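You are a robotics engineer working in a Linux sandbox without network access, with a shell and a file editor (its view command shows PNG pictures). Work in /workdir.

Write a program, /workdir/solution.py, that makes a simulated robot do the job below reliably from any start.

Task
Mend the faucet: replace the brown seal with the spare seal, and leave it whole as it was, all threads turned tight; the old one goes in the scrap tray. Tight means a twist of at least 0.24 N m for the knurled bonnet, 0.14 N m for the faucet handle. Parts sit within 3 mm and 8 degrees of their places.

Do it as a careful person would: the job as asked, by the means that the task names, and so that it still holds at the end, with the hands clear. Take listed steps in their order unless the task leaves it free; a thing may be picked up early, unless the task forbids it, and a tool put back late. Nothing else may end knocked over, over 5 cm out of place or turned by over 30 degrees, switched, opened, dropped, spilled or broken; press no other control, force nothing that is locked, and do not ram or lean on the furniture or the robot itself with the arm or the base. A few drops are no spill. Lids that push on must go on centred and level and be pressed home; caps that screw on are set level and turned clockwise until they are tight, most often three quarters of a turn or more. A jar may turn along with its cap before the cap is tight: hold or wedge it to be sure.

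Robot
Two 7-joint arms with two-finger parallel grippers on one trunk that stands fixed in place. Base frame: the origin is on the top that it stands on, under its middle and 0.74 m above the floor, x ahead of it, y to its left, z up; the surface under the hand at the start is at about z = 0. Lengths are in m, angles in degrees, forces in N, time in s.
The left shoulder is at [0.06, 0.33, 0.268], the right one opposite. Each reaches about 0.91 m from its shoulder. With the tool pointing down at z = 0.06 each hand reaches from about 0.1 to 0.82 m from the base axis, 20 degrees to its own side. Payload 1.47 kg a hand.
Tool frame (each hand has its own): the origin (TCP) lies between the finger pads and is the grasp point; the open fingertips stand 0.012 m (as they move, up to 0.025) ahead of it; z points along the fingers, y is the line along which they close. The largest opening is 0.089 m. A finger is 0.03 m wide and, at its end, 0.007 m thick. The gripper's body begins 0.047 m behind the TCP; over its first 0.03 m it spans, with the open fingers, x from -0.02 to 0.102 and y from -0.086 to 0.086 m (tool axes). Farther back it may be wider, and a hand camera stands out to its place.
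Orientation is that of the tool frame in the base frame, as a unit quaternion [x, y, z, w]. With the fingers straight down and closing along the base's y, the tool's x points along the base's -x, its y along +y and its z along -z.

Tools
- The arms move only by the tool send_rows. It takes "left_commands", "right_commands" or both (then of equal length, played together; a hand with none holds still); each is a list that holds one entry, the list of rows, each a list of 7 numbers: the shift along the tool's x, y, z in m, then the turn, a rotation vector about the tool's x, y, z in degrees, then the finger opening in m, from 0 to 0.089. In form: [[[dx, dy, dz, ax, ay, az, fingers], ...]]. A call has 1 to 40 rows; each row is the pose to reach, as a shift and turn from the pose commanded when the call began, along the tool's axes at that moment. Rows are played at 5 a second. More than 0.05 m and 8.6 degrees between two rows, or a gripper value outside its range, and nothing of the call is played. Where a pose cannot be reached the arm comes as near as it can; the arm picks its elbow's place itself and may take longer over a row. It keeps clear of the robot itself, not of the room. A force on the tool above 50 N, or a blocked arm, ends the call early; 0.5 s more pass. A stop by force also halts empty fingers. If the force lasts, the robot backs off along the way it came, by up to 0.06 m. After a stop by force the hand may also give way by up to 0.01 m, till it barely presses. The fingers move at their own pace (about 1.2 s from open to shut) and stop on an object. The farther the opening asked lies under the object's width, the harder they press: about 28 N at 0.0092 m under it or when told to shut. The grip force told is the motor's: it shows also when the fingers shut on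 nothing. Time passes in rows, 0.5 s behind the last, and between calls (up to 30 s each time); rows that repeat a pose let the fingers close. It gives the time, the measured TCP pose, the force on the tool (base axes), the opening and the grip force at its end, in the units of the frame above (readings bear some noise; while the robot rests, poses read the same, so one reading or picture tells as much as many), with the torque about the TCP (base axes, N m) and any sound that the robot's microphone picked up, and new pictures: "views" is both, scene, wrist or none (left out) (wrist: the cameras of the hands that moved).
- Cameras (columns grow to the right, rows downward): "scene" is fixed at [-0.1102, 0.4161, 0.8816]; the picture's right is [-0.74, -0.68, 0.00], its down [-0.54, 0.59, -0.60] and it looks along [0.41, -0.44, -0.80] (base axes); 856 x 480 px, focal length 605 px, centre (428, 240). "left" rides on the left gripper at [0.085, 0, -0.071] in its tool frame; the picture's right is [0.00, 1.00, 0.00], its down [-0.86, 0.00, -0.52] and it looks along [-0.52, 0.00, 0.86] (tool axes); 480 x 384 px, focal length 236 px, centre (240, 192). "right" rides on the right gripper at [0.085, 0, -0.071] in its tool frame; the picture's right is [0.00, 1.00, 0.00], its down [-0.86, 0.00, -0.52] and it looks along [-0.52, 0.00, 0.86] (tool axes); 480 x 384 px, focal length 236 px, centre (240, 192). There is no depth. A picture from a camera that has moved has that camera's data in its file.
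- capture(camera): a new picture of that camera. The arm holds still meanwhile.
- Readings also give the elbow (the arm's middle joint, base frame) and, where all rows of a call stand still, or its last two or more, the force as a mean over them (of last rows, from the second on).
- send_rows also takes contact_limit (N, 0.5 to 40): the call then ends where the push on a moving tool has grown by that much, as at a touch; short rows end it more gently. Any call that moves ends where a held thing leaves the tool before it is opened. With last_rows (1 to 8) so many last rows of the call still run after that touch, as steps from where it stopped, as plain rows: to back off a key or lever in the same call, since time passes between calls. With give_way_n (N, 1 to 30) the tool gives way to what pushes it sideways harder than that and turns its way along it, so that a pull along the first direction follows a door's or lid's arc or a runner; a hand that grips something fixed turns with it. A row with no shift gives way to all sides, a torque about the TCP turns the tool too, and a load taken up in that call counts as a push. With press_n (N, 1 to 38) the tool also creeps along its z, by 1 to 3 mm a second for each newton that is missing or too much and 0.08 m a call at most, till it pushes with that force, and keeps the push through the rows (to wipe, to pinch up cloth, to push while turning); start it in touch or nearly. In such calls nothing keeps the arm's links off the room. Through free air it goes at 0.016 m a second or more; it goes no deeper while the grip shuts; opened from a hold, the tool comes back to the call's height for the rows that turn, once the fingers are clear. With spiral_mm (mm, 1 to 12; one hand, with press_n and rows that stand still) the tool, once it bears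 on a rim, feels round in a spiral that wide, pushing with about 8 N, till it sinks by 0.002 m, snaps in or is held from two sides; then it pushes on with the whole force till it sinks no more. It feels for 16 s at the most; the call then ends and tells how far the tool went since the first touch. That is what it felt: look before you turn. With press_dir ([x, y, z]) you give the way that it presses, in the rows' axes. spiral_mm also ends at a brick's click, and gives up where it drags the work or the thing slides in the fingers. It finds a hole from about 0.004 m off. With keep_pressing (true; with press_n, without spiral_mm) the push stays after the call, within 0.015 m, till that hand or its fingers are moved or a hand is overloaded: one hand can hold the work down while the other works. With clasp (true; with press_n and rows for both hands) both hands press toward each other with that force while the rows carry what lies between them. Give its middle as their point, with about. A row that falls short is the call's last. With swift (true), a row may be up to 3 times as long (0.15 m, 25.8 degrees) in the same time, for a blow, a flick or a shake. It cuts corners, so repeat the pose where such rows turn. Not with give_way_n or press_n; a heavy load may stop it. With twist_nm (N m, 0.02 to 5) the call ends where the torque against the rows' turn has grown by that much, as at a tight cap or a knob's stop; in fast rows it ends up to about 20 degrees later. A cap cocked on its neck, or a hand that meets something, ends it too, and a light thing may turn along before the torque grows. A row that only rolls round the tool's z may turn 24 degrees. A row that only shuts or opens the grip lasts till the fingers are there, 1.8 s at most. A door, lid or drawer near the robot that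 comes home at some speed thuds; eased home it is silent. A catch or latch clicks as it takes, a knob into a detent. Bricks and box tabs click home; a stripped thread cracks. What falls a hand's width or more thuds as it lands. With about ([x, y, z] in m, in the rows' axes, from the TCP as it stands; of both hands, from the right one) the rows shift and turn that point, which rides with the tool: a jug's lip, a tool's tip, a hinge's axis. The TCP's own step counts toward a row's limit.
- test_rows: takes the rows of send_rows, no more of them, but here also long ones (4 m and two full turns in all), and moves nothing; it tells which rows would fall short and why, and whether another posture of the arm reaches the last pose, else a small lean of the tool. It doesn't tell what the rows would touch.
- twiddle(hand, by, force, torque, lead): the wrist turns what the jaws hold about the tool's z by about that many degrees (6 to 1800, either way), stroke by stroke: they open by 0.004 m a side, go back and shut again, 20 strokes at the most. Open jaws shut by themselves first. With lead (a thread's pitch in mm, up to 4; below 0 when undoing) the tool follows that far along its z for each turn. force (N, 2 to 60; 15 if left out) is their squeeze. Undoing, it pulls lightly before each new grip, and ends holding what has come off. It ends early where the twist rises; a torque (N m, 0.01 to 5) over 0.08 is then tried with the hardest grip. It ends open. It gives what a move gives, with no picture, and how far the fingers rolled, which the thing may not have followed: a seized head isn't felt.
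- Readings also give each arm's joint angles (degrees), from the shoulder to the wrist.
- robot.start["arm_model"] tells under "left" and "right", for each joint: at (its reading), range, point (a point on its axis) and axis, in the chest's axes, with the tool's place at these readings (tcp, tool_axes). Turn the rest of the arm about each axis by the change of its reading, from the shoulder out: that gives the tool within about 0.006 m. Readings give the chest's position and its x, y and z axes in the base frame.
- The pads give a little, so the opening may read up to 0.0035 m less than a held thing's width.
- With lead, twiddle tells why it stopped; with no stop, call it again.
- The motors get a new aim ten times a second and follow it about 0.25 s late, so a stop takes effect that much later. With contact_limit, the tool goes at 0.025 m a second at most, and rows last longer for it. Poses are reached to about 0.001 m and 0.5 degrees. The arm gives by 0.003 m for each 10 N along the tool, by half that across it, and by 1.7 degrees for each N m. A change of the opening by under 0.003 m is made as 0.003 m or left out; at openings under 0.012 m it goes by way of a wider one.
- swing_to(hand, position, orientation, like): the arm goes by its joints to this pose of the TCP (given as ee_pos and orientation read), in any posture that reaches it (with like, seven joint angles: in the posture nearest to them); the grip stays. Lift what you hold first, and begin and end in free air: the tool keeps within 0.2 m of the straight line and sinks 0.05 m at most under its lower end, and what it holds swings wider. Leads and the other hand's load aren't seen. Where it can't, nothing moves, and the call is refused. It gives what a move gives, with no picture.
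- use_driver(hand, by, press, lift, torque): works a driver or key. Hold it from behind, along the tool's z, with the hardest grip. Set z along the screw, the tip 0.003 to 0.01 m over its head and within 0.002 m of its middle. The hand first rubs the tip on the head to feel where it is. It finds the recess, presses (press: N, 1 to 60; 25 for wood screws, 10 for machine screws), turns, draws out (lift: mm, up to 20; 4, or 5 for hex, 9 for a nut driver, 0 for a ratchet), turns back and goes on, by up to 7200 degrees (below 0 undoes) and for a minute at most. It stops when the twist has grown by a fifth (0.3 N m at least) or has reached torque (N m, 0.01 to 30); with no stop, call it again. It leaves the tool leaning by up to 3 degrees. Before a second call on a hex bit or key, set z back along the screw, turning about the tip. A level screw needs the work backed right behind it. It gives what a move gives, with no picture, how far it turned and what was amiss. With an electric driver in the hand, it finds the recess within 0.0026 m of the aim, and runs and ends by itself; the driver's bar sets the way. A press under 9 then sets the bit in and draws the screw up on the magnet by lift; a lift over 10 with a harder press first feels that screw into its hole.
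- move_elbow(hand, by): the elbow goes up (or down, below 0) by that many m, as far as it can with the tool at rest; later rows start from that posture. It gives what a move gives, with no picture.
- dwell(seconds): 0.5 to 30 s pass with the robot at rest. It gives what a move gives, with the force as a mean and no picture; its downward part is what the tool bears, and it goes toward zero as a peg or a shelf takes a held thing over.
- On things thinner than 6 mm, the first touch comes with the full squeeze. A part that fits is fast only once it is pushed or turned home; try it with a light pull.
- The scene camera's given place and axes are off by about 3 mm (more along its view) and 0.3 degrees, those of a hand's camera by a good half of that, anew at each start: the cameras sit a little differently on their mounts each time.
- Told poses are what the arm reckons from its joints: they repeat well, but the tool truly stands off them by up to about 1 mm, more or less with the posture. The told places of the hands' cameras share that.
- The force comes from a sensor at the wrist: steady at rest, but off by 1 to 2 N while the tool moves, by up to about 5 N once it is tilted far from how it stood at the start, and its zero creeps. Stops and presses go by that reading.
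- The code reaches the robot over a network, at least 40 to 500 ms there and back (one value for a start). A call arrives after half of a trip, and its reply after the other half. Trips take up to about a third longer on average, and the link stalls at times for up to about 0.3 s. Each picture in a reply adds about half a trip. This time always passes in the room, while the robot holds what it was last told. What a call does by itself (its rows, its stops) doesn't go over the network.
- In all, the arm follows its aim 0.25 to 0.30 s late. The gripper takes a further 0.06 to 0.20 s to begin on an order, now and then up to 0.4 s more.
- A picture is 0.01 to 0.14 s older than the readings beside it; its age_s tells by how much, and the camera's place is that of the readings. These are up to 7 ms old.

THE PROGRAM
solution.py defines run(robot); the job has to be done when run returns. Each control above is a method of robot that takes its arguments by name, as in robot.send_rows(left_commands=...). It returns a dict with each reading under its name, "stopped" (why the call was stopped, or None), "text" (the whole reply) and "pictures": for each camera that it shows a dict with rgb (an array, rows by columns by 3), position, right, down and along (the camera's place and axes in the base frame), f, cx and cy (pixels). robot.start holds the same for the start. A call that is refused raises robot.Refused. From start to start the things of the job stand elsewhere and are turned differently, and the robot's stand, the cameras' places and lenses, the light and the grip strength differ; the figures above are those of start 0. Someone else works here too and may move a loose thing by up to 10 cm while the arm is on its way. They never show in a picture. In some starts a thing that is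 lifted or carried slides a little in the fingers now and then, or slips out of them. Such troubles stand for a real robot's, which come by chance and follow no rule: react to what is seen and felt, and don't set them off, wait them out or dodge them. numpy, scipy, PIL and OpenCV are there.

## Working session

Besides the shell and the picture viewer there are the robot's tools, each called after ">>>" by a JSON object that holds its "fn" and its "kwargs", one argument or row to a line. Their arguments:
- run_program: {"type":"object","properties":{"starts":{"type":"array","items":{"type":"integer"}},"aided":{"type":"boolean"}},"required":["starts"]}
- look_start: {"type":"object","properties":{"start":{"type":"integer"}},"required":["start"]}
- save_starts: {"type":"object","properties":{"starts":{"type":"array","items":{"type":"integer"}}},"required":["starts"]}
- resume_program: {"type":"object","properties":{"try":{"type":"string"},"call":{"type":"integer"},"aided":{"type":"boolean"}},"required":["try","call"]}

Start 0 reads:
time_s: 0.0
left_ee_pos: [0.3397, 0.1946, 0.3659]
left_orientation: [0.001, 1.0, 0.0, 0.0]
left_wrist_force: [0.2, -0.1, -0.1]
left_ft_torque: [0.01, 0.03, 0.0]
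left_width: 0.0887
left_gripper_force: 0.0
left_joint angles: [67.0, -37.6, -27.3, 122.7, -16.3, 91.6, -135.7]
left_elbow: [0.027, 0.4701, 0.5291]
right_ee_pos: [0.379, -0.0989, 0.3724]
right_orientation: [0.0, 1.0, 0.0, 0.0]
right_wrist_force: [-0.1, 0.2, 0.2]
right_ft_torque: [-0.02, -0.01, 0.0]
right_width: 0.0887
right_gripper_force: 0.1
right_joint angles: [52.6, -16.3, -13.8, 109.4, -3.8, 86.4, -140.4]
right_elbow: [0.0501, -0.364, 0.5641]
chest position: [0.0001, -0.0, 0.2678]
chest axes: [[1.0, -0.0004, 0.0], [0.0004, 1.0, 0.0], [0.0, 0.0, 1.0]]
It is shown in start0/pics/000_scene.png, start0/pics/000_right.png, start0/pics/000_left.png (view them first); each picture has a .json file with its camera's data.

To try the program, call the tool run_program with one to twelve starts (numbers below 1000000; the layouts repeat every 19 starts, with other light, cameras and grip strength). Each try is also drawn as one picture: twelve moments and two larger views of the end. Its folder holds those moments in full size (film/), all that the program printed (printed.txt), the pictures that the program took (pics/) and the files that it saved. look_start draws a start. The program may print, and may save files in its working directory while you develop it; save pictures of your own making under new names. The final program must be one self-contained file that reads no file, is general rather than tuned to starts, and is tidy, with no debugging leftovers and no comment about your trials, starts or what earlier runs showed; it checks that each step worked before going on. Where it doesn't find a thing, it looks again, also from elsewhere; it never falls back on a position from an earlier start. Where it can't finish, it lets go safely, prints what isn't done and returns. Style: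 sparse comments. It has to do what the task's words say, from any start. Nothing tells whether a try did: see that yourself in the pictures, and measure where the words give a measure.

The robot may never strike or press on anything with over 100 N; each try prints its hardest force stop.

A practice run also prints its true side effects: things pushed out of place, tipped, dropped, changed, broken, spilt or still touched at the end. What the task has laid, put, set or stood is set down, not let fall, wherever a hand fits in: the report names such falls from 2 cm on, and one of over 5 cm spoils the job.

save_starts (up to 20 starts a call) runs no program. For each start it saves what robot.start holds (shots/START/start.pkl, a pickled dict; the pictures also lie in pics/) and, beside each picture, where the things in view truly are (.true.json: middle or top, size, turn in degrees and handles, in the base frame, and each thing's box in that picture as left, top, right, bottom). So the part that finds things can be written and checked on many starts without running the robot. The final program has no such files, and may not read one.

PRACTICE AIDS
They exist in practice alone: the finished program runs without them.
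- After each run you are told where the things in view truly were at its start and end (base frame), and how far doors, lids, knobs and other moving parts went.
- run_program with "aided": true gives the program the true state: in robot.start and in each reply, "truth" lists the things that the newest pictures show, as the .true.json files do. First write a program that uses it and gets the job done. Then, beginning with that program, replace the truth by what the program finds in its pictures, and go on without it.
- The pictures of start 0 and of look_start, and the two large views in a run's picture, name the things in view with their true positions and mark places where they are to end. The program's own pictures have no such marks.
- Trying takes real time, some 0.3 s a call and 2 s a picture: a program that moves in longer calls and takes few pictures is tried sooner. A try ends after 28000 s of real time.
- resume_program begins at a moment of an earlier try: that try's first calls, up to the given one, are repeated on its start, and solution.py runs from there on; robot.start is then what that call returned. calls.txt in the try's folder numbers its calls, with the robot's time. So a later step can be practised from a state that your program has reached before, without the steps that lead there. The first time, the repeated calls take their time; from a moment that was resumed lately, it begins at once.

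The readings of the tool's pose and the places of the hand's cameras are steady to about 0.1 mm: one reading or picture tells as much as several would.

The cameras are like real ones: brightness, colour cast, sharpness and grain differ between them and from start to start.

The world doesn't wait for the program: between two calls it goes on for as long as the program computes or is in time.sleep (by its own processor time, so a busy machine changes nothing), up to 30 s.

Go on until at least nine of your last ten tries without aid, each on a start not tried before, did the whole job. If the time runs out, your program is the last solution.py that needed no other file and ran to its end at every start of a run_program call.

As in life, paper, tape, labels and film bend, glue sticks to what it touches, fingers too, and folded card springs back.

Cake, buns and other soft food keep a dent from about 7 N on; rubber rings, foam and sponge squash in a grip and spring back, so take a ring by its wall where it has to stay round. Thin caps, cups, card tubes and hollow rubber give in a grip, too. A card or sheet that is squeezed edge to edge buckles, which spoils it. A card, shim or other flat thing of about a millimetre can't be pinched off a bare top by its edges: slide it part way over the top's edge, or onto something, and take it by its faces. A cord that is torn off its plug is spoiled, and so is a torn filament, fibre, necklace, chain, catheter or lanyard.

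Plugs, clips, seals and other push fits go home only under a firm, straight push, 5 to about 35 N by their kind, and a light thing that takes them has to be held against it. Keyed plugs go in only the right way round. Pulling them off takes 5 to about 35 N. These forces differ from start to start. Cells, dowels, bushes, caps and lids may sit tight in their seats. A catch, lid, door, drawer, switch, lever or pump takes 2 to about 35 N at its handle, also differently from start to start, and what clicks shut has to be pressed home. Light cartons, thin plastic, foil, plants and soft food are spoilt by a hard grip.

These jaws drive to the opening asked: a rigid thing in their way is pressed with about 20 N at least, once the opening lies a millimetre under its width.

```bash
cd /workdir; ls -laR . | head -50; cat start0/pics/*.json; nproc; python3 -c "import cv2,scipy,numpy;print(cv2.__version__,scipy.__version__,numpy.__version__)"
```

```text
.:
total 16
drwxr-xr-x  4 agent agent 4096 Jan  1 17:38 .
drwxr-xr-x 22 root  root  4096 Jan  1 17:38 ..
drwxr-xr-x  2 agent agent 4096 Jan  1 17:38 pics
drwxr-xr-x  3 agent agent 4096 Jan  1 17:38 start0

./pics:
total 8
drwxr-xr-x 2 agent agent 4096 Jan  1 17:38 .
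drwxr-xr-x 4 agent agent 4096 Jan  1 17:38 ..

./start0:
total 12
drwxr-xr-x 3 agent agent 4096 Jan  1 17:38 .
drwxr-xr-x 4 agent agent 4096 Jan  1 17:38 ..
drwxr-xr-x 2 agent agent 4096 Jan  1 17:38 pics

./start0/pics:
total 1152
drwxr-xr-x 2 agent agent   4096 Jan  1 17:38 .
drwxr-xr-x 3 agent agent   4096 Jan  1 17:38 ..
-rw-r--r-- 1 agent agent    197 Jan  1  1970 000_left.json
-rw-r--r-- 1 agent agent 258119 Jan  1  1970 000_left.png
-rw-r--r-- 1 agent agent    197 Jan  1  1970 000_right.json
-rw-r--r-- 1 agent agent 237440 Jan  1  1970 000_right.png
-rw-r--r-- 1 agent agent    200 Jan  1  1970 000_scene.json
-rw-r--r-- 1 agent agent 655467 Jan  1  1970 000_scene.png
{"position": [0.2537, 0.1945, 0.4373], "right": [0.0008, 1.0, -0.0008], "down": [0.8559, -0.0002, 0.5171], "along": [0.5171, -0.0011, -0.8559], "f": 236.5, "cx": 240.0, "cy": 192.0, "age_s": 0.045}{"position": [0.2931, -0.0995, 0.4431], "right": [0.0002, 1.0, -0.0014], "down": [0.8559, 0.0006, 0.5171], "along": [0.5171, -0.0013, -0.8559], "f": 236.5, "cx": 240.0, "cy": 192.0, "age_s": 0.035}{"position": [-0.1102, 0.4161, 0.8816], "right": [-0.7356, -0.6774, 0.0], "down": [-0.5428, 0.5894, -0.5983], "along": [0.4053, -0.4401, -0.8013], "f": 604.8, "cx": 428.0, "cy": 240.0, "age_s": 0.043}2
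4.12.0 1.16.1 2.3.5
```

View /workdir/start0/pics/000_scene.png

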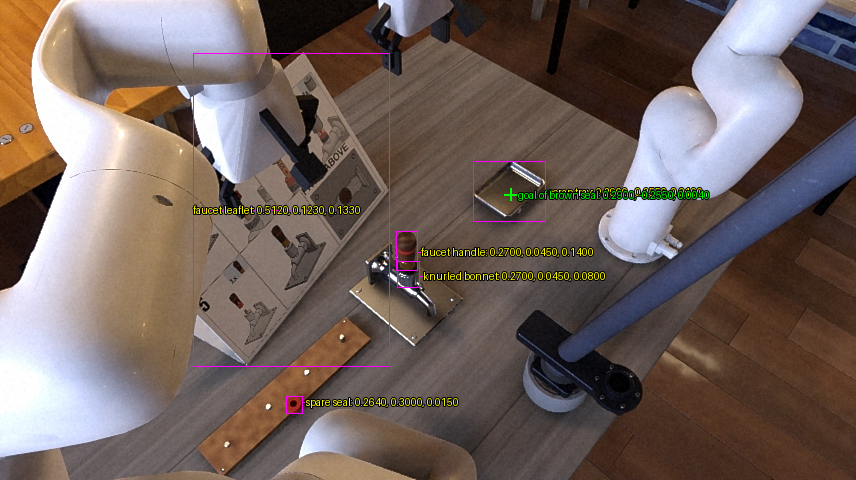

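View /workdir/start0/pics/000_right.png

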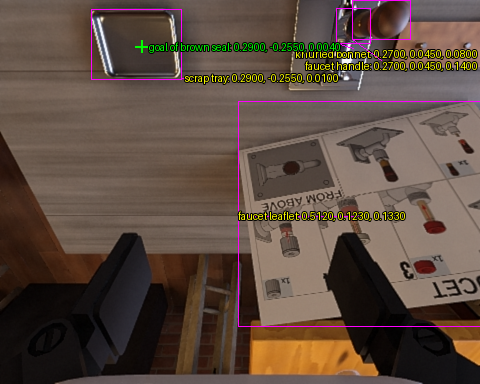

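View /workdir/start0/pics/000_left.png

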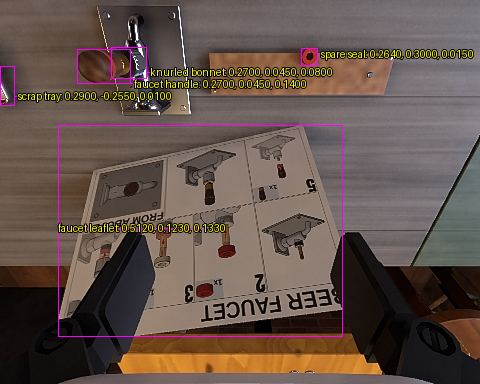

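>>> {"fn": "save_starts", "kwargs": {
  "starts": [0,1,2,3,4,5,6,7,8,9,10,11,12,13,14,15,16,17,18]
}}

```text
shots/0: start.pkl, pics/000_scene.true.json, pics/000_right.true.json, pics/000_left.true.json
shots/1: start.pkl, pics/000_scene.true.json, pics/000_right.true.json, pics/000_left.true.json
shots/2: start.pkl, pics/000_scene.true.json, pics/000_right.true.json, pics/000_left.true.json
shots/3: start.pkl, pics/000_scene.true.json, pics/000_right.true.json, pics/000_left.true.json
shots/4: start.pkl, pics/000_scene.true.json, pics/000_right.true.json, pics/000_left.true.json
shots/5: start.pkl, pics/000_scene.true.json, pics/000_right.true.json, pics/000_left.true.json
shots/6: start.pkl, pics/000_scene.true.json, pics/000_right.true.json, pics/000_left.true.json
shots/7: start.pkl, pics/000_scene.true.json, pics/000_right.true.json, pics/000_left.true.json
shots/8: start.pkl, pics/000_scene.true.json, pics/000_right.true.json, pics/000_left.true.json
shots/9: start.pkl, pics/000_scene.true.json, pics/000_right.true.json, pics/000_left.true.json
shots/10: start.pkl, pics/000_scene.true.json, pics/000_right.true.json, pics/000_left.true.json
shots/11: start.pkl, pics/000_scene.true.json, pics/000_right.true.json, pics/000_left.true.json
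shots/12: start.pkl, pics/000_scene.true.json, pics/000_right.true.json, pics/000_left.true.json
shots/13: start.pkl, pics/000_scene.true.json, pics/000_right.true.json, pics/000_left.true.json
shots/14: start.pkl, pics/000_scene.true.json, pics/000_right.true.json, pics/000_left.true.json
shots/15: start.pkl, pics/000_scene.true.json, pics/000_right.true.json, pics/000_left.true.json
shots/16: start.pkl, pics/000_scene.true.json, pics/000_right.true.json, pics/000_left.true.json
shots/17: start.pkl, pics/000_scene.true.json, pics/000_right.true.json, pics/000_left.true.json
shots/18: start.pkl, pics/000_scene.true.json, pics/000_right.true.json, pics/000_left.true.json
```

>>> {"fn": "look_start", "kwargs": {
  "start": 1
}}

```text
time_s: 0.0
left_ee_pos: [0.3914, -0.0146, 0.4212]
left_orientation: [0.001, 1.0, 0.0, 0.0]
left_wrist_force: [0.0, 0.0, 0.0]
left_ft_torque: [0.01, 0.0, 0.0]
left_width: 0.0887
left_gripper_force: 0.1
left_joint angles: [42.0, 3.1, 4.3, 81.4, -0.2, 95.5, -133.8]
left_elbow: [0.108, 0.2812, 0.5579]
right_ee_pos: [0.345, -0.3081, 0.3511]
right_orientation: [0.001, 1.0, 0.0, 0.0]
right_wrist_force: [0.0, 0.0, 0.0]
right_ft_torque: [0.0, 0.0, 0.0]
right_width: 0.0887
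right_gripper_force: 0.0
right_joint angles: [66.5, -52.5, -35.7, 127.2, -27.9, 98.3, -141.5]
right_elbow: [0.0049, -0.5319, 0.4799]
chest position: [-0.0, 0.0001, 0.2683]
chest axes: [[1.0, -0.0004, 0.0], [0.0004, 1.0, 0.0], [0.0, 0.0, 1.0]]
pictures: runs/002_start1/pics/000_scene.png, runs/002_start1/pics/000_right.png, runs/002_start1/pics/000_left.png
```

```bash
cd /workdir; cat shots/0/pics/000_scene.true.json; echo; python3 -c "
import pickle
s=pickle.load(open('shots/0/start.pkl','rb'))
for k,v in s.items():
    if k=='pictures':
        for c,p in v.items(): print(c,{a:(b if a!='rgb' else b.shape) for a,b in p.items()})
    else: print(k,v)
"
python3 - <<'E'
import json,glob
for i in range(19):
    d={}
    for c in ['scene','left','right']:
        t=json.load(open(f'/workdir/shots/{i}/pics/000_{c}.true.json'))
        print(i,c,t) if i==1 else None
E
```

```text
{"time_s": 0.0, "things": [{"name": "spare seal", "centre": [0.264, 0.3, 0.015], "size": [0.023, 0.023, 0.009], "yaw": -166.0, "tilt": 0, "foot_top_z": [0.01, 0.019], "box": [286, 396, 302, 413]}, {"name": "knurled bonnet", "centre": [0.27, 0.045, 0.08], "size": [0.035, 0.035, 0.033], "yaw": -90.0, "tilt": 0, "foot_top_z": [0.064, 0.097], "box": [397, 261, 419, 287]}, {"name": "faucet handle", "centre": [0.27, 0.045, 0.14], "size": [0.031, 0.031, 0.07], "yaw": -90.0, "tilt": 0, "foot_top_z": [0.105, 0.175], "box": [396, 231, 417, 270]}, {"name": "scrap", "top": [0.29, -0.255, 0.004], "size": [0.114, 0.084], "yaw": -90.0}, {"name": "faucet leaflet", "centre": [0.512, 0.123, 0.133], "size": [0.42, 0.193, 0.265], "yaw": -77.0, "tilt": 0, "foot_top_z": [0.0, 0.265], "box": [193, 53, 389, 366]}, {"name": "scrap tray", "centre": [0.29, -0.255, 0.01], "size": [0.12, 0.09, 0.02], "yaw": -90.0, "tilt": 0, "foot_top_z":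 [0.0, 0.02], "box": [473, 161, 545, 221]}]}
stopped None
text time_s: 0.0
left_ee_pos: [0.3397, 0.1946, 0.3659]
left_orientation: [0.001, 1.0, 0.0, 0.0]
left_wrist_force: [0.2, -0.1, -0.1]
left_ft_torque: [0.01, 0.03, 0.0]
left_width: 0.0887
left_gripper_force: 0.0
left_joint angles: [67.0, -37.6, -27.3, 122.7, -16.3, 91.6, -135.7]
left_elbow: [0.027, 0.4701, 0.5291]
right_ee_pos: [0.379, -0.0989, 0.3724]
right_orientation: [0.0, 1.0, 0.0, 0.0]
right_wrist_force: [-0.1, 0.2, 0.2]
right_ft_torque: [-0.02, -0.01, 0.0]
right_width: 0.0887
right_gripper_force: 0.1
right_joint angles: [52.6, -16.3, -13.8, 109.4, -3.8, 86.4, -140.4]
right_elbow: [0.0501, -0.364, 0.5641]
chest position: [0.0001, -0.0, 0.2678]
chest axes: [[1.0, -0.0004, 0.0], [0.0004, 1.0, 0.0], [0.0, 0.0, 1.0]]
time_s 0.0
left_ee_pos [0.3397, 0.1946, 0.3659]
left_orientation [0.001, 1.0, 0.0, 0.0]
left_wrist_force [0.2, -0.1, -0.1]
left_ft_torque [0.01, 0.03, 0.0]
left_width 0.0887
left_gripper_force 0.0
left_joint angles [67.0, -37.6, -27.3, 122.7, -16.3, 91.6, -135.7]
left_elbow [0.027, 0.4701, 0.5291]
right_ee_pos [0.379, -0.0989, 0.3724]
right_orientation [0.0, 1.0, 0.0, 0.0]
right_wrist_force [-0.1, 0.2, 0.2]
right_ft_torque [-0.02, -0.01, 0.0]
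right_width 0.0887
right_gripper_force 0.1
right_joint angles [52.6, -16.3, -13.8, 109.4, -3.8, 86.4, -140.4]
right_elbow [0.0501, -0.364, 0.5641]
chest position [0.0001, -0.0, 0.2678]
chest axes [[1.0, -0.0004, 0.0], [0.0004, 1.0, 0.0], [0.0, 0.0, 1.0]]
scene {'position': array([-0.1102,  0.4161,  0.8816]), 'right': array([-0.7356, -0.6774,  0.    ]), 'down': array([-0.5428,  0.5894, -0.5983]), 'along': array([ 0.4053, -0.4401, -0.8013]), 'f': 604.8, 'cx': 428.0, 'cy': 240.0, 'age_s': 0.043, 'rgb': (480, 856, 3)}
right {'position': array([ 0.2931, -0.0995,  0.4431]), 'right': array([ 2.0e-04,  1.0e+00, -1.4e-03]), 'down': array([8.559e-01, 6.000e-04, 5.171e-01]), 'along': array([ 0.5171, -0.0013, -0.8559]), 'f': 236.5, 'cx': 240.0, 'cy': 192.0, 'age_s': 0.035, 'rgb': (384, 480, 3)}
left {'position': array([0.2537, 0.1945, 0.4373]), 'right': array([ 8.e-04,  1.e+00, -8.e-04]), 'down': array([ 8.559e-01, -2.000e-04,  5.171e-01]), 'along': array([ 0.5171, -0.0011, -0.8559]), 'f': 236.5, 'cx': 240.0, 'cy': 192.0, 'age_s': 0.045, 'rgb': (384, 480, 3)}
arm_model {'left': {'at': [67.04, -37.61, -27.31, 122.71, -16.26, 91.64, -135.73], 'range': [[-175.0, 175.0], [-116.0, 118.0], [-175.0, 175.0], [-3.0, 181.0], [-175.0, 175.0], [-95.0, 178.0], [-175.0, 175.0]], 'point': [[0.06, 0.33, 0.0], [0.06, 0.33, 0.0], [-0.0097, 0.4946, 0.2321], [0.0269, 0.47, 0.2606], [0.2854, 0.2478, 0.3447], [0.2854, 0.2478, 0.3447], [0.3398, 0.1947, 0.2476]], 'axis': [[0.0, 0.0, -1.0], [0.9208, 0.39, 0.0], [0.238, -0.5619, -0.7922], [0.6764, 0.6812, -0.28], [-0.7151, 0.6985, -0.0282], [0.6988, 0.7154, 0.0], [0.0003, -0.0003, 1.0]], 'slides': [False, False, False, False, False, False, False], 'tcp': [0.3397, 0.1947, 0.0978], 'tool_axes': [[-1.0, 0.001, 0.0003], [0.001, 1.0, 0.0003], [-0.0003, 0.0003, -1.0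]]}, 'right': {'at': [52.59, -16.26, -13.79, 109.43, -3.84, 86.41, -140.42], 'range': [[-175.0, 175.0], [-116.0, 118.0], [-175.0, 175.0], [-3.0, 181.0], [-175.0, 175.0], [-95.0, 178.0], [-175.0, 175.0]], 'point': [[0.06, -0.33, 0.0], [0.06, -0.33, 0.0], [0.0102, -0.3952, 0.2813], [0.0498, -0.3639, 0.2956], [0.3204, -0.147, 0.3512], [0.3204, -0.147, 0.3512], [0.379, -0.0987, 0.2542]], 'axis': [[0.0, 0.0, 1.0], [-0.7943, 0.6076, 0.0], [-0.1701, -0.2224, 0.96], [-0.6323, 0.7718, 0.0667], [0.7694, 0.6357, -0.063], [-0.637, 0.7709, -0.0002], [-0.0002, -0.0004, -1.0]], 'slides': [False, False, False, False, False, False, False], 'tcp': [0.3789, -0.0987, 0.1044], 'tool_axes': [[-1.0, 0.0002, 0.0002], [0.0002, 1.0, -0.0004], [-0.0002, -0.0004, -1.0]]}}
1 scene {'time_s': 0.0, 'things': [{'name': 'spare seal', 'centre': [0.301, 0.137, 0.015], 'size': [0.023, 0.023, 0.009], 'yaw': 17.0, 'tilt': 0, 'foot_top_z': [0.01, 0.019]}, {'name': 'knurled bonnet', 'centre': [0.27, -0.105, 0.08], 'size': [0.035, 0.035, 0.033], 'yaw': -90.0, 'tilt': 0, 'foot_top_z': [0.064, 0.097], 'box': [369, 235, 388, 256]}, {'name': 'faucet handle', 'centre': [0.27, -0.105, 0.14], 'size': [0.031, 0.031, 0.07], 'yaw': -90.0, 'tilt': 0, 'foot_top_z': [0.105, 0.175], 'box': [369, 197, 386, 235]}, {'name': 'scrap', 'top': [0.29, -0.405, 0.004], 'size': [0.114, 0.084], 'yaw': -90.0}, {'name': 'scrap tray', 'centre': [0.29, -0.405, 0.01], 'size': [0.12, 0.09, 0.02], 'yaw': -90.0, 'tilt': 0, 'foot_top_z': [0.0, 0.02], 'box': [433, 313, 515, 361]}, {'name': 'faucet leaflet', 'centre': [0.566, -0.174, 0.133], 'size': [0.42, 0.193, 0.265], 'yaw': -88.0, 'tilt': 0, 'foot_top_z': [0.0, 0.265], 'box': [429, 126, 630, 313]}]}
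1 left {'time_s': 0.0, 'things': [{'name': 'spare seal', 'centre': [0.301, 0.137, 0.015], 'size': [0.023, 0.023, 0.009], 'yaw': 17.0, 'tilt': 0, 'foot_top_z': [0.01, 0.019], 'box': [321, 37, 336, 53]}, {'name': 'knurled bonnet', 'centre': [0.27, -0.105, 0.08], 'size': [0.035, 0.035, 0.033], 'yaw': -90.0, 'tilt': 0, 'foot_top_z': [0.064, 0.097], 'box': [164, 0, 190, 33]}, {'name': 'faucet handle', 'centre': [0.27, -0.105, 0.14], 'size': [0.031, 0.031, 0.07], 'yaw': -90.0, 'tilt': 0, 'foot_top_z': [0.105, 0.175], 'box': [142, 0, 180, 27]}, {'name': 'scrap', 'top': [0.29, -0.405, 0.004], 'size': [0.114, 0.084], 'yaw': -90.0}, {'name': 'scrap tray', 'centre': [0.29, -0.405, 0.01], 'size': [0.12, 0.09, 0.02], 'yaw': -90.0, 'tilt': 0, 'foot_top_z': [0.0, 0.02], 'box': [0, 3, 56, 67]}, {'name': 'faucet leaflet', 'centre': [0.566, -0.174, 0.133], 'size': [0.42, 0.193, 0.265], 'yaw': -88.0, 'tilt': 0, 'foot_top_z': [0.0, 0.265], 'box': [0, 135, 275, 296]}]}
1 right {'time_s': 0.0, 'things': [{'name': 'spare seal', 'centre': [0.301, 0.137, 0.015], 'size': [0.023, 0.023, 0.009], 'yaw': 17.0, 'tilt': 0, 'foot_top_z': [0.01, 0.019]}, {'name': 'knurled bonnet', 'centre': [0.27, -0.105, 0.08], 'size': [0.035, 0.035, 0.033], 'yaw': -90.0, 'tilt': 0, 'foot_top_z': [0.064, 0.097], 'box': [381, 39, 423, 73]}, {'name': 'faucet handle', 'centre': [0.27, -0.105, 0.14], 'size': [0.031, 0.031, 0.07], 'yaw': -90.0, 'tilt': 0, 'foot_top_z': [0.105, 0.175], 'box': [403, 39, 476, 77]}, {'name': 'scrap', 'top': [0.29, -0.405, 0.004], 'size': [0.114, 0.084], 'yaw': -90.0}, {'name': 'scrap tray', 'centre': [0.29, -0.405, 0.01], 'size': [0.12, 0.09, 0.02], 'yaw': -90.0, 'tilt': 0, 'foot_top_z': [0.0, 0.02], 'box': [131, 35, 217, 102]}, {'name': 'faucet leaflet', 'centre': [0.566, -0.174, 0.133], 'size':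 [0.42, 0.193, 0.265], 'yaw': -88.0, 'tilt': 0, 'foot_top_z': [0.0, 0.265], 'box': [186, 169, 480, 361]}]}
```

View /workdir/runs/002_start1/pics/000_scene.png

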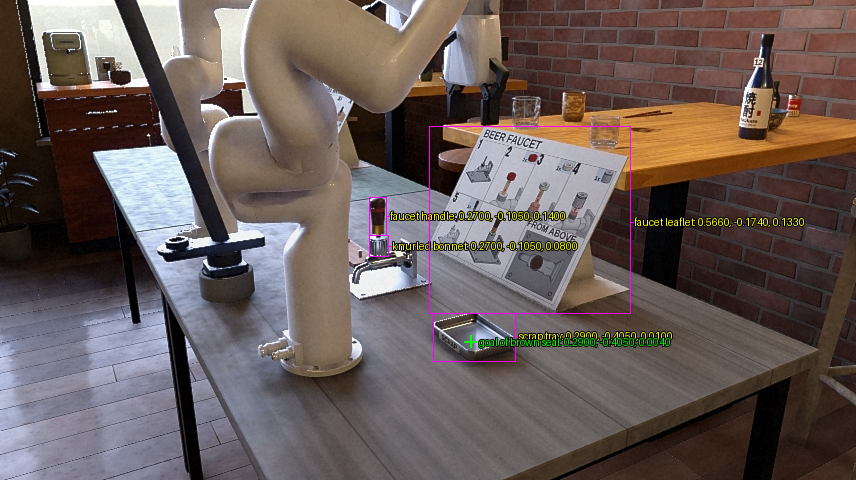

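```bash
cd /workdir; python3 - <<'E'
import json,glob,pickle
from PIL import Image
for i in range(19):
    d={}
    for c in ['scene','left','right']:
        t=json.load(open(f'/workdir/shots/{i}/pics/000_{c}.true.json'))
        for th in t['things']: d[th['name']]=th
    s=pickle.load(open(f'shots/{i}/start.pkl','rb'))
    print(i,' | '.join(f"{k[:9]} {v.get('centre')} {v['yaw']}" for k,v in d.items() if k!='scrap'))
    print('    ',s['left_ee_pos'],s['right_ee_pos'],s['pictures']['scene']['position'],s['pictures']['scene']['f'],s['pictures']['left']['f'],s['pictures']['right']['f'],s['chest position'],s['arm_model']['left']['point'][0], {d[k]['name'][:6]:d[k]['size'] for k in d if k in('spare seal','knurled bonnet','faucet handle','scrap tray')})
for j,rng in enumerate([range(0,6),range(6,12),range(12,19)]):
    im=Image.new('RGB',(856*2,480*4))
    for k,i in enumerate(rng):
        s=pickle.load(open(f'shots/{i}/start.pkl','rb'))
        im.paste(Image.fromarray(s['pictures']['scene']['rgb']),((k%2)*856,(k//2)*480))
    im.crop((0,0,856*2,480*((len(rng)+1)//2))).save(f'pics/m{j}.png')
E
```

```text
0 spare sea [0.264, 0.3, 0.015] -166.0 | knurled b [0.27, 0.045, 0.08] -90.0 | faucet ha [0.27, 0.045, 0.14] -90.0 | faucet le [0.512, 0.123, 0.133] -77.0 | scrap tra [0.29, -0.255, 0.01] -90.0
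     [0.3397, 0.1946, 0.3659] [0.379, -0.0989, 0.3724] [-0.1102  0.4161  0.8816] 604.8 236.5 236.5 [0.0001, -0.0, 0.2678] [0.06, 0.33, 0.0] {'spare ': [0.023, 0.023, 0.009], 'knurle': [0.035, 0.035, 0.033], 'faucet': [0.031, 0.031, 0.07], 'scrap ': [0.12, 0.09, 0.02]}
1 spare sea [0.301, 0.137, 0.015] 17.0 | knurled b [0.27, -0.105, 0.08] -90.0 | faucet ha [0.27, -0.105, 0.14] -90.0 | scrap tra [0.29, -0.405, 0.01] -90.0 | faucet le [0.566, -0.174, 0.133] -88.0
     [0.3914, -0.0146, 0.4212] [0.345, -0.3081, 0.3511] [-0.2569 -1.1967  0.4965] 659.4 236.5 236.5 [-0.0, 0.0001, 0.2683] [0.06, 0.33, 0.0] {'spare ': [0.023, 0.023, 0.009], 'knurle': [0.035, 0.035, 0.033], 'faucet': [0.031, 0.031, 0.07], 'scrap ': [0.12, 0.09, 0.02]}
2 spare sea [0.401, 0.34, 0.005] -166.0 | knurled b [0.17, 0.045, 0.08] -90.0 | faucet ha [0.17, 0.045, 0.14] -90.0 | faucet le [0.501, 0.091, 0.133] -96.0
     [0.3233, 0.2214, 0.4094] [0.3787, -0.0991, 0.426] [-0.1989 -0.3571  0.9858] 546.7 236.5 236.5 [0.0001, 0.0, 0.2681] [0.06, 0.33, 0.0] {'spare ': [0.023, 0.023, 0.009], 'knurle': [0.035, 0.035, 0.033], 'faucet': [0.031, 0.031, 0.07]}
3 spare sea [0.314, 0.136, 0.005] -137.0 | knurled b [0.22, 0.045, 0.08] -90.0 | faucet ha [0.22, 0.045, 0.14] -90.0 | faucet le [0.528, -0.016, 0.133] -83.0 | scrap tra [0.24, -0.255, 0.01] -90.0
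     [0.3674, 0.1363, 0.4068] [0.3586, -0.1572, 0.368] [-0.2179  0.3923  0.7165] 659.4 236.5 236.5 [0.0001, -0.0, 0.2678] [0.06, 0.33, 0.0] {'spare ': [0.023, 0.023, 0.009], 'knurle': [0.035, 0.035, 0.033], 'faucet': [0.031, 0.031, 0.07], 'scrap ': [0.12, 0.09, 0.02]}
4 spare sea [0.112, 0.116, 0.005] 72.0 | knurled b [0.27, -0.005, 0.08] -90.0 | faucet ha [0.27, -0.005, 0.14] -90.0 | faucet le [0.532, -0.025, 0.133] -72.0 | scrap tra [0.29, -0.305, 0.01] -90.0
     [0.3712, 0.1241, 0.3677] [0.3383, -0.1969, 0.3663] [-0.3548  0.3129  0.6792] 564.6 236.5 236.5 [0.0001, 0.0001, 0.268] [0.06, 0.33, 0.0] {'spare ': [0.023, 0.023, 0.009], 'knurle': [0.035, 0.035, 0.033], 'faucet': [0.031, 0.031, 0.07], 'scrap ': [0.12, 0.09, 0.02]}
5 spare sea [0.337, 0.159, 0.005] 84.0 | knurled b [0.22, -0.055, 0.08] -90.0 | faucet ha [0.22, -0.055, 0.14] -90.0 | faucet le [0.556, -0.017, 0.133] -90.0 | silver co [0.83, 0.215, 0.191] 32.0 | scrap tra [0.24, -0.355, 0.01] -90.0 | used wate [0.9, 0.05, 0.228] -112.0
     [0.4996, 0.0344, 0.3687] [0.4387, -0.4321, 0.363] [ 0.0251 -0.0337  1.05  ] 482.6 236.5 236.5 [0.0001, 0.0, 0.2679] [0.06, 0.33, 0.0] {'spare ': [0.023, 0.023, 0.009], 'knurle': [0.035, 0.035, 0.033], 'faucet': [0.031, 0.031, 0.07], 'scrap ': [0.12, 0.09, 0.02]}
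6 spare sea [0.215, 0.152, 0.015] 118.0 | knurled b [0.22, -0.005, 0.08] -90.0 | faucet ha [0.22, -0.005, 0.14] -90.0 | faucet le [0.472, -0.048, 0.133] -109.0 | scrap tra [0.24, -0.305, 0.01] -90.0
     [0.3857, 0.0663, 0.3505] [0.3434, -0.1891, 0.427] [-0.242  -0.3224  0.8865] 659.4 236.5 236.5 [0.0, -0.0001, 0.268] [0.06, 0.33, 0.0] {'spare ': [0.023, 0.023, 0.009], 'knurle': [0.035, 0.035, 0.033], 'faucet': [0.031, 0.031, 0.07], 'scrap ': [0.12, 0.09, 0.02]}
7 spare sea [0.364, 0.126, 0.005] -84.0 | knurled b [0.22, 0.045, 0.08] -90.0 | faucet ha [0.22, 0.045, 0.14] -90.0 | faucet le [0.528, -0.022, 0.133] -100.0
     [0.364, 0.1449, 0.4265] [0.3675, -0.135, 0.4437] [-0.0896  0.4025  0.8415] 650.6 236.5 236.5 [0.0002, 0.0002, 0.2681] [0.06, 0.33, 0.0] {'spare ': [0.023, 0.023, 0.009], 'knurle': [0.035, 0.035, 0.033], 'faucet': [0.031, 0.031, 0.07]}
8 spare sea [0.396, 0.304, 0.005] 122.0 | knurled b [0.27, -0.005, 0.08] -90.0 | faucet ha [0.27, -0.005, 0.14] -90.0 | faucet le [0.544, -0.015, 0.133] -83.0 | scrap tra [0.29, -0.305, 0.01] -90.0
     [0.3573, 0.1603, 0.4183] [0.3667, -0.1373, 0.3942] [-0.6956  0.7909  1.3154] 659.4 236.5 236.5 [-0.0002, -0.0, 0.2679] [0.06, 0.33, 0.0] {'spare ': [0.023, 0.023, 0.009], 'knurle': [0.035, 0.035, 0.033], 'faucet': [0.031, 0.031, 0.07], 'scrap ': [0.12, 0.09, 0.02]}
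9 spare sea [0.182, 0.254, 0.005] 27.0 | knurled b [0.27, -0.105, 0.08] -90.0 | faucet ha [0.27, -0.105, 0.14] -90.0 | faucet le [0.573, -0.025, 0.133] -108.0 | scrap tra [0.29, -0.405, 0.01] -90.0
     [0.4626, 0.0278, 0.3748] [0.3646, -0.2845, 0.3681] [0.2606 0.7579 0.6908] 531.8 236.5 236.5 [-0.0001, 0.0001, 0.268] [0.06, 0.33, 0.0] {'spare ': [0.023, 0.023, 0.009], 'knurle': [0.035, 0.035, 0.033], 'faucet': [0.031, 0.031, 0.07], 'scrap ': [0.12, 0.09, 0.02]}
10 spare sea [0.162, 0.212, 0.005] -85.0 | knurled b [0.22, 0.045, 0.08] -90.0 | faucet ha [0.22, 0.045, 0.14] -90.0 | faucet le [0.525, 0.171, 0.133] -94.0 | scrap tra [0.24, -0.255, 0.01] -90.0
     [0.3311, 0.2087, 0.3789] [0.3824, -0.0848, 0.3801] [-0.265  -0.4582  0.8796] 659.4 236.5 236.5 [0.0003, -0.0001, 0.2681] [0.06, 0.33, 0.0] {'spare ': [0.023, 0.023, 0.009], 'knurle': [0.035, 0.035, 0.033], 'faucet': [0.031, 0.031, 0.07], 'scrap ': [0.12, 0.09, 0.02]}
11 spare sea [0.11, 0.23, 0.005] -112.0 | knurled b [0.27, -0.005, 0.08] -90.0 | faucet ha [0.27, -0.005, 0.14] -90.0 | faucet le [0.584, 0.099, 0.133] -75.0 | scrap tra [0.29, -0.305, 0.01] -90.0
     [0.3793, 0.0974, 0.4278] [0.3364, -0.1994, 0.4278] [ 0.1677 -0.7884  0.7213] 512.1 236.5 236.5 [0.0002, 0.0, 0.2679] [0.06, 0.33, 0.0] {'spare ': [0.023, 0.023, 0.009], 'knurle': [0.035, 0.035, 0.033], 'faucet': [0.031, 0.031, 0.07], 'scrap ': [0.12, 0.09, 0.02]}
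12 spare sea [0.375, 0.146, 0.005] -59.0 | knurled b [0.27, 0.045, 0.08] -90.0 | faucet ha [0.27, 0.045, 0.14] -90.0 | scrap tra [0.29, -0.255, 0.01] -90.0 | faucet le [0.547, 0.102, 0.133] -93.0
     [0.3408, 0.1936, 0.4526] [0.3628, -0.1468, 0.3599] [0.0165 0.7904 0.3587] 626.2 236.5 236.5 [0.0001, -0.0001, 0.268] [0.06, 0.33, 0.0] {'spare ': [0.023, 0.023, 0.009], 'knurle': [0.035, 0.035, 0.033], 'faucet': [0.031, 0.031, 0.07], 'scrap ': [0.12, 0.09, 0.02]}
13 spare sea [0.301, 0.049, 0.015] -135.0 | knurled b [0.27, -0.055, 0.08] -90.0 | faucet ha [0.27, -0.055, 0.14] -90.0 | faucet le [0.564, 0.014, 0.133] -96.0
     [0.3915, -0.0035, 0.4116] [0.2809, -0.2721, 0.4566] [-0.0336  0.0288  1.0456] 659.4 236.5 236.5 [-0.0001, -0.0001, 0.2681] [0.06, 0.33, 0.0] {'spare ': [0.023, 0.023, 0.009], 'knurle': [0.035, 0.035, 0.033], 'faucet': [0.031, 0.031, 0.07]}
14 spare sea [0.31, 0.078, 0.005] -45.0 | knurled b [0.22, -0.055, 0.08] -90.0 | faucet ha [0.22, -0.055, 0.14] -90.0 | faucet le [0.565, -0.001, 0.133] -90.0
     [0.3916, 0.0095, 0.4023] [0.3122, -0.2367, 0.4422] [ 0.0163 -0.0957  1.0836] 659.4 236.5 236.5 [0.0, -0.0002, 0.268] [0.06, 0.33, 0.0] {'spare ': [0.023, 0.023, 0.009], 'knurle': [0.035, 0.035, 0.033], 'faucet': [0.031, 0.031, 0.07]}
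15 spare sea [0.035, 0.126, 0.005] -138.0 | knurled b [0.22, -0.005, 0.08] -90.0 | faucet ha [0.22, -0.005, 0.14] -90.0 | faucet le [0.503, 0.028, 0.133] -109.0 | scrap tra [0.24, -0.305, 0.01] -90.0
     [0.3827, 0.0823, 0.3606] [0.3133, -0.2351, 0.409] [-0.7004 -0.5904  1.0556] 659.4 236.5 236.5 [-0.0003, 0.0002, 0.2681] [0.06, 0.33, 0.0] {'spare ': [0.023, 0.023, 0.009], 'knurle': [0.035, 0.035, 0.033], 'faucet': [0.031, 0.031, 0.07], 'scrap ': [0.12, 0.09, 0.02]}
16 spare sea [0.3, 0.315, 0.015] -34.0 | knurled b [0.27, 0.045, 0.08] -90.0 | faucet ha [0.27, 0.045, 0.14] -90.0 | faucet le [0.542, -0.022, 0.133] -99.0
     [0.3412, 0.1923, 0.4163] [0.3855, -0.0742, 0.4492] [0.1067 0.7591 0.6466] 586.5 236.5 236.5 [0.0001, -0.0001, 0.2677] [0.06, 0.33, 0.0] {'spare ': [0.023, 0.023, 0.009], 'knurle': [0.035, 0.035, 0.033], 'faucet': [0.031, 0.031, 0.07]}
17 spare sea [0.219, 0.218, 0.005] 44.0 | knurled b [0.27, 0.095, 0.08] -90.0 | faucet ha [0.27, 0.095, 0.14] -90.0 | faucet le [0.571, 0.0, 0.133] -94.0 | scrap tra [0.29, -0.205, 0.01] -90.0
     [0.2973, 0.2552, 0.4226] [0.3852, -0.0712, 0.4136] [-0.241   0.5063  0.6566] 629.8 236.5 236.5 [0.0001, -0.0, 0.268] [0.06, 0.33, 0.0] {'spare ': [0.023, 0.023, 0.009], 'knurle': [0.035, 0.035, 0.033], 'faucet': [0.031, 0.031, 0.07], 'scrap ': [0.12, 0.09, 0.02]}
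18 knurled b [0.27, -0.105, 0.08] -90.0 | faucet ha [0.27, -0.105, 0.14] -90.0 | faucet le [0.55, 0.028, 0.133] -77.0 | scrap tra [0.29, -0.405, 0.01] -90.0
     [0.3914, 0.0116, 0.4087] [0.373, -0.4545, 0.3682] [ 0.0486 -1.0102  1.0646] 659.4 236.5 236.5 [-0.0001, -0.0001, 0.2679] [0.06, 0.33, 0.0] {'knurle': [0.035, 0.035, 0.033], 'faucet': [0.031, 0.031, 0.07], 'scrap ': [0.12, 0.09, 0.02]}
```

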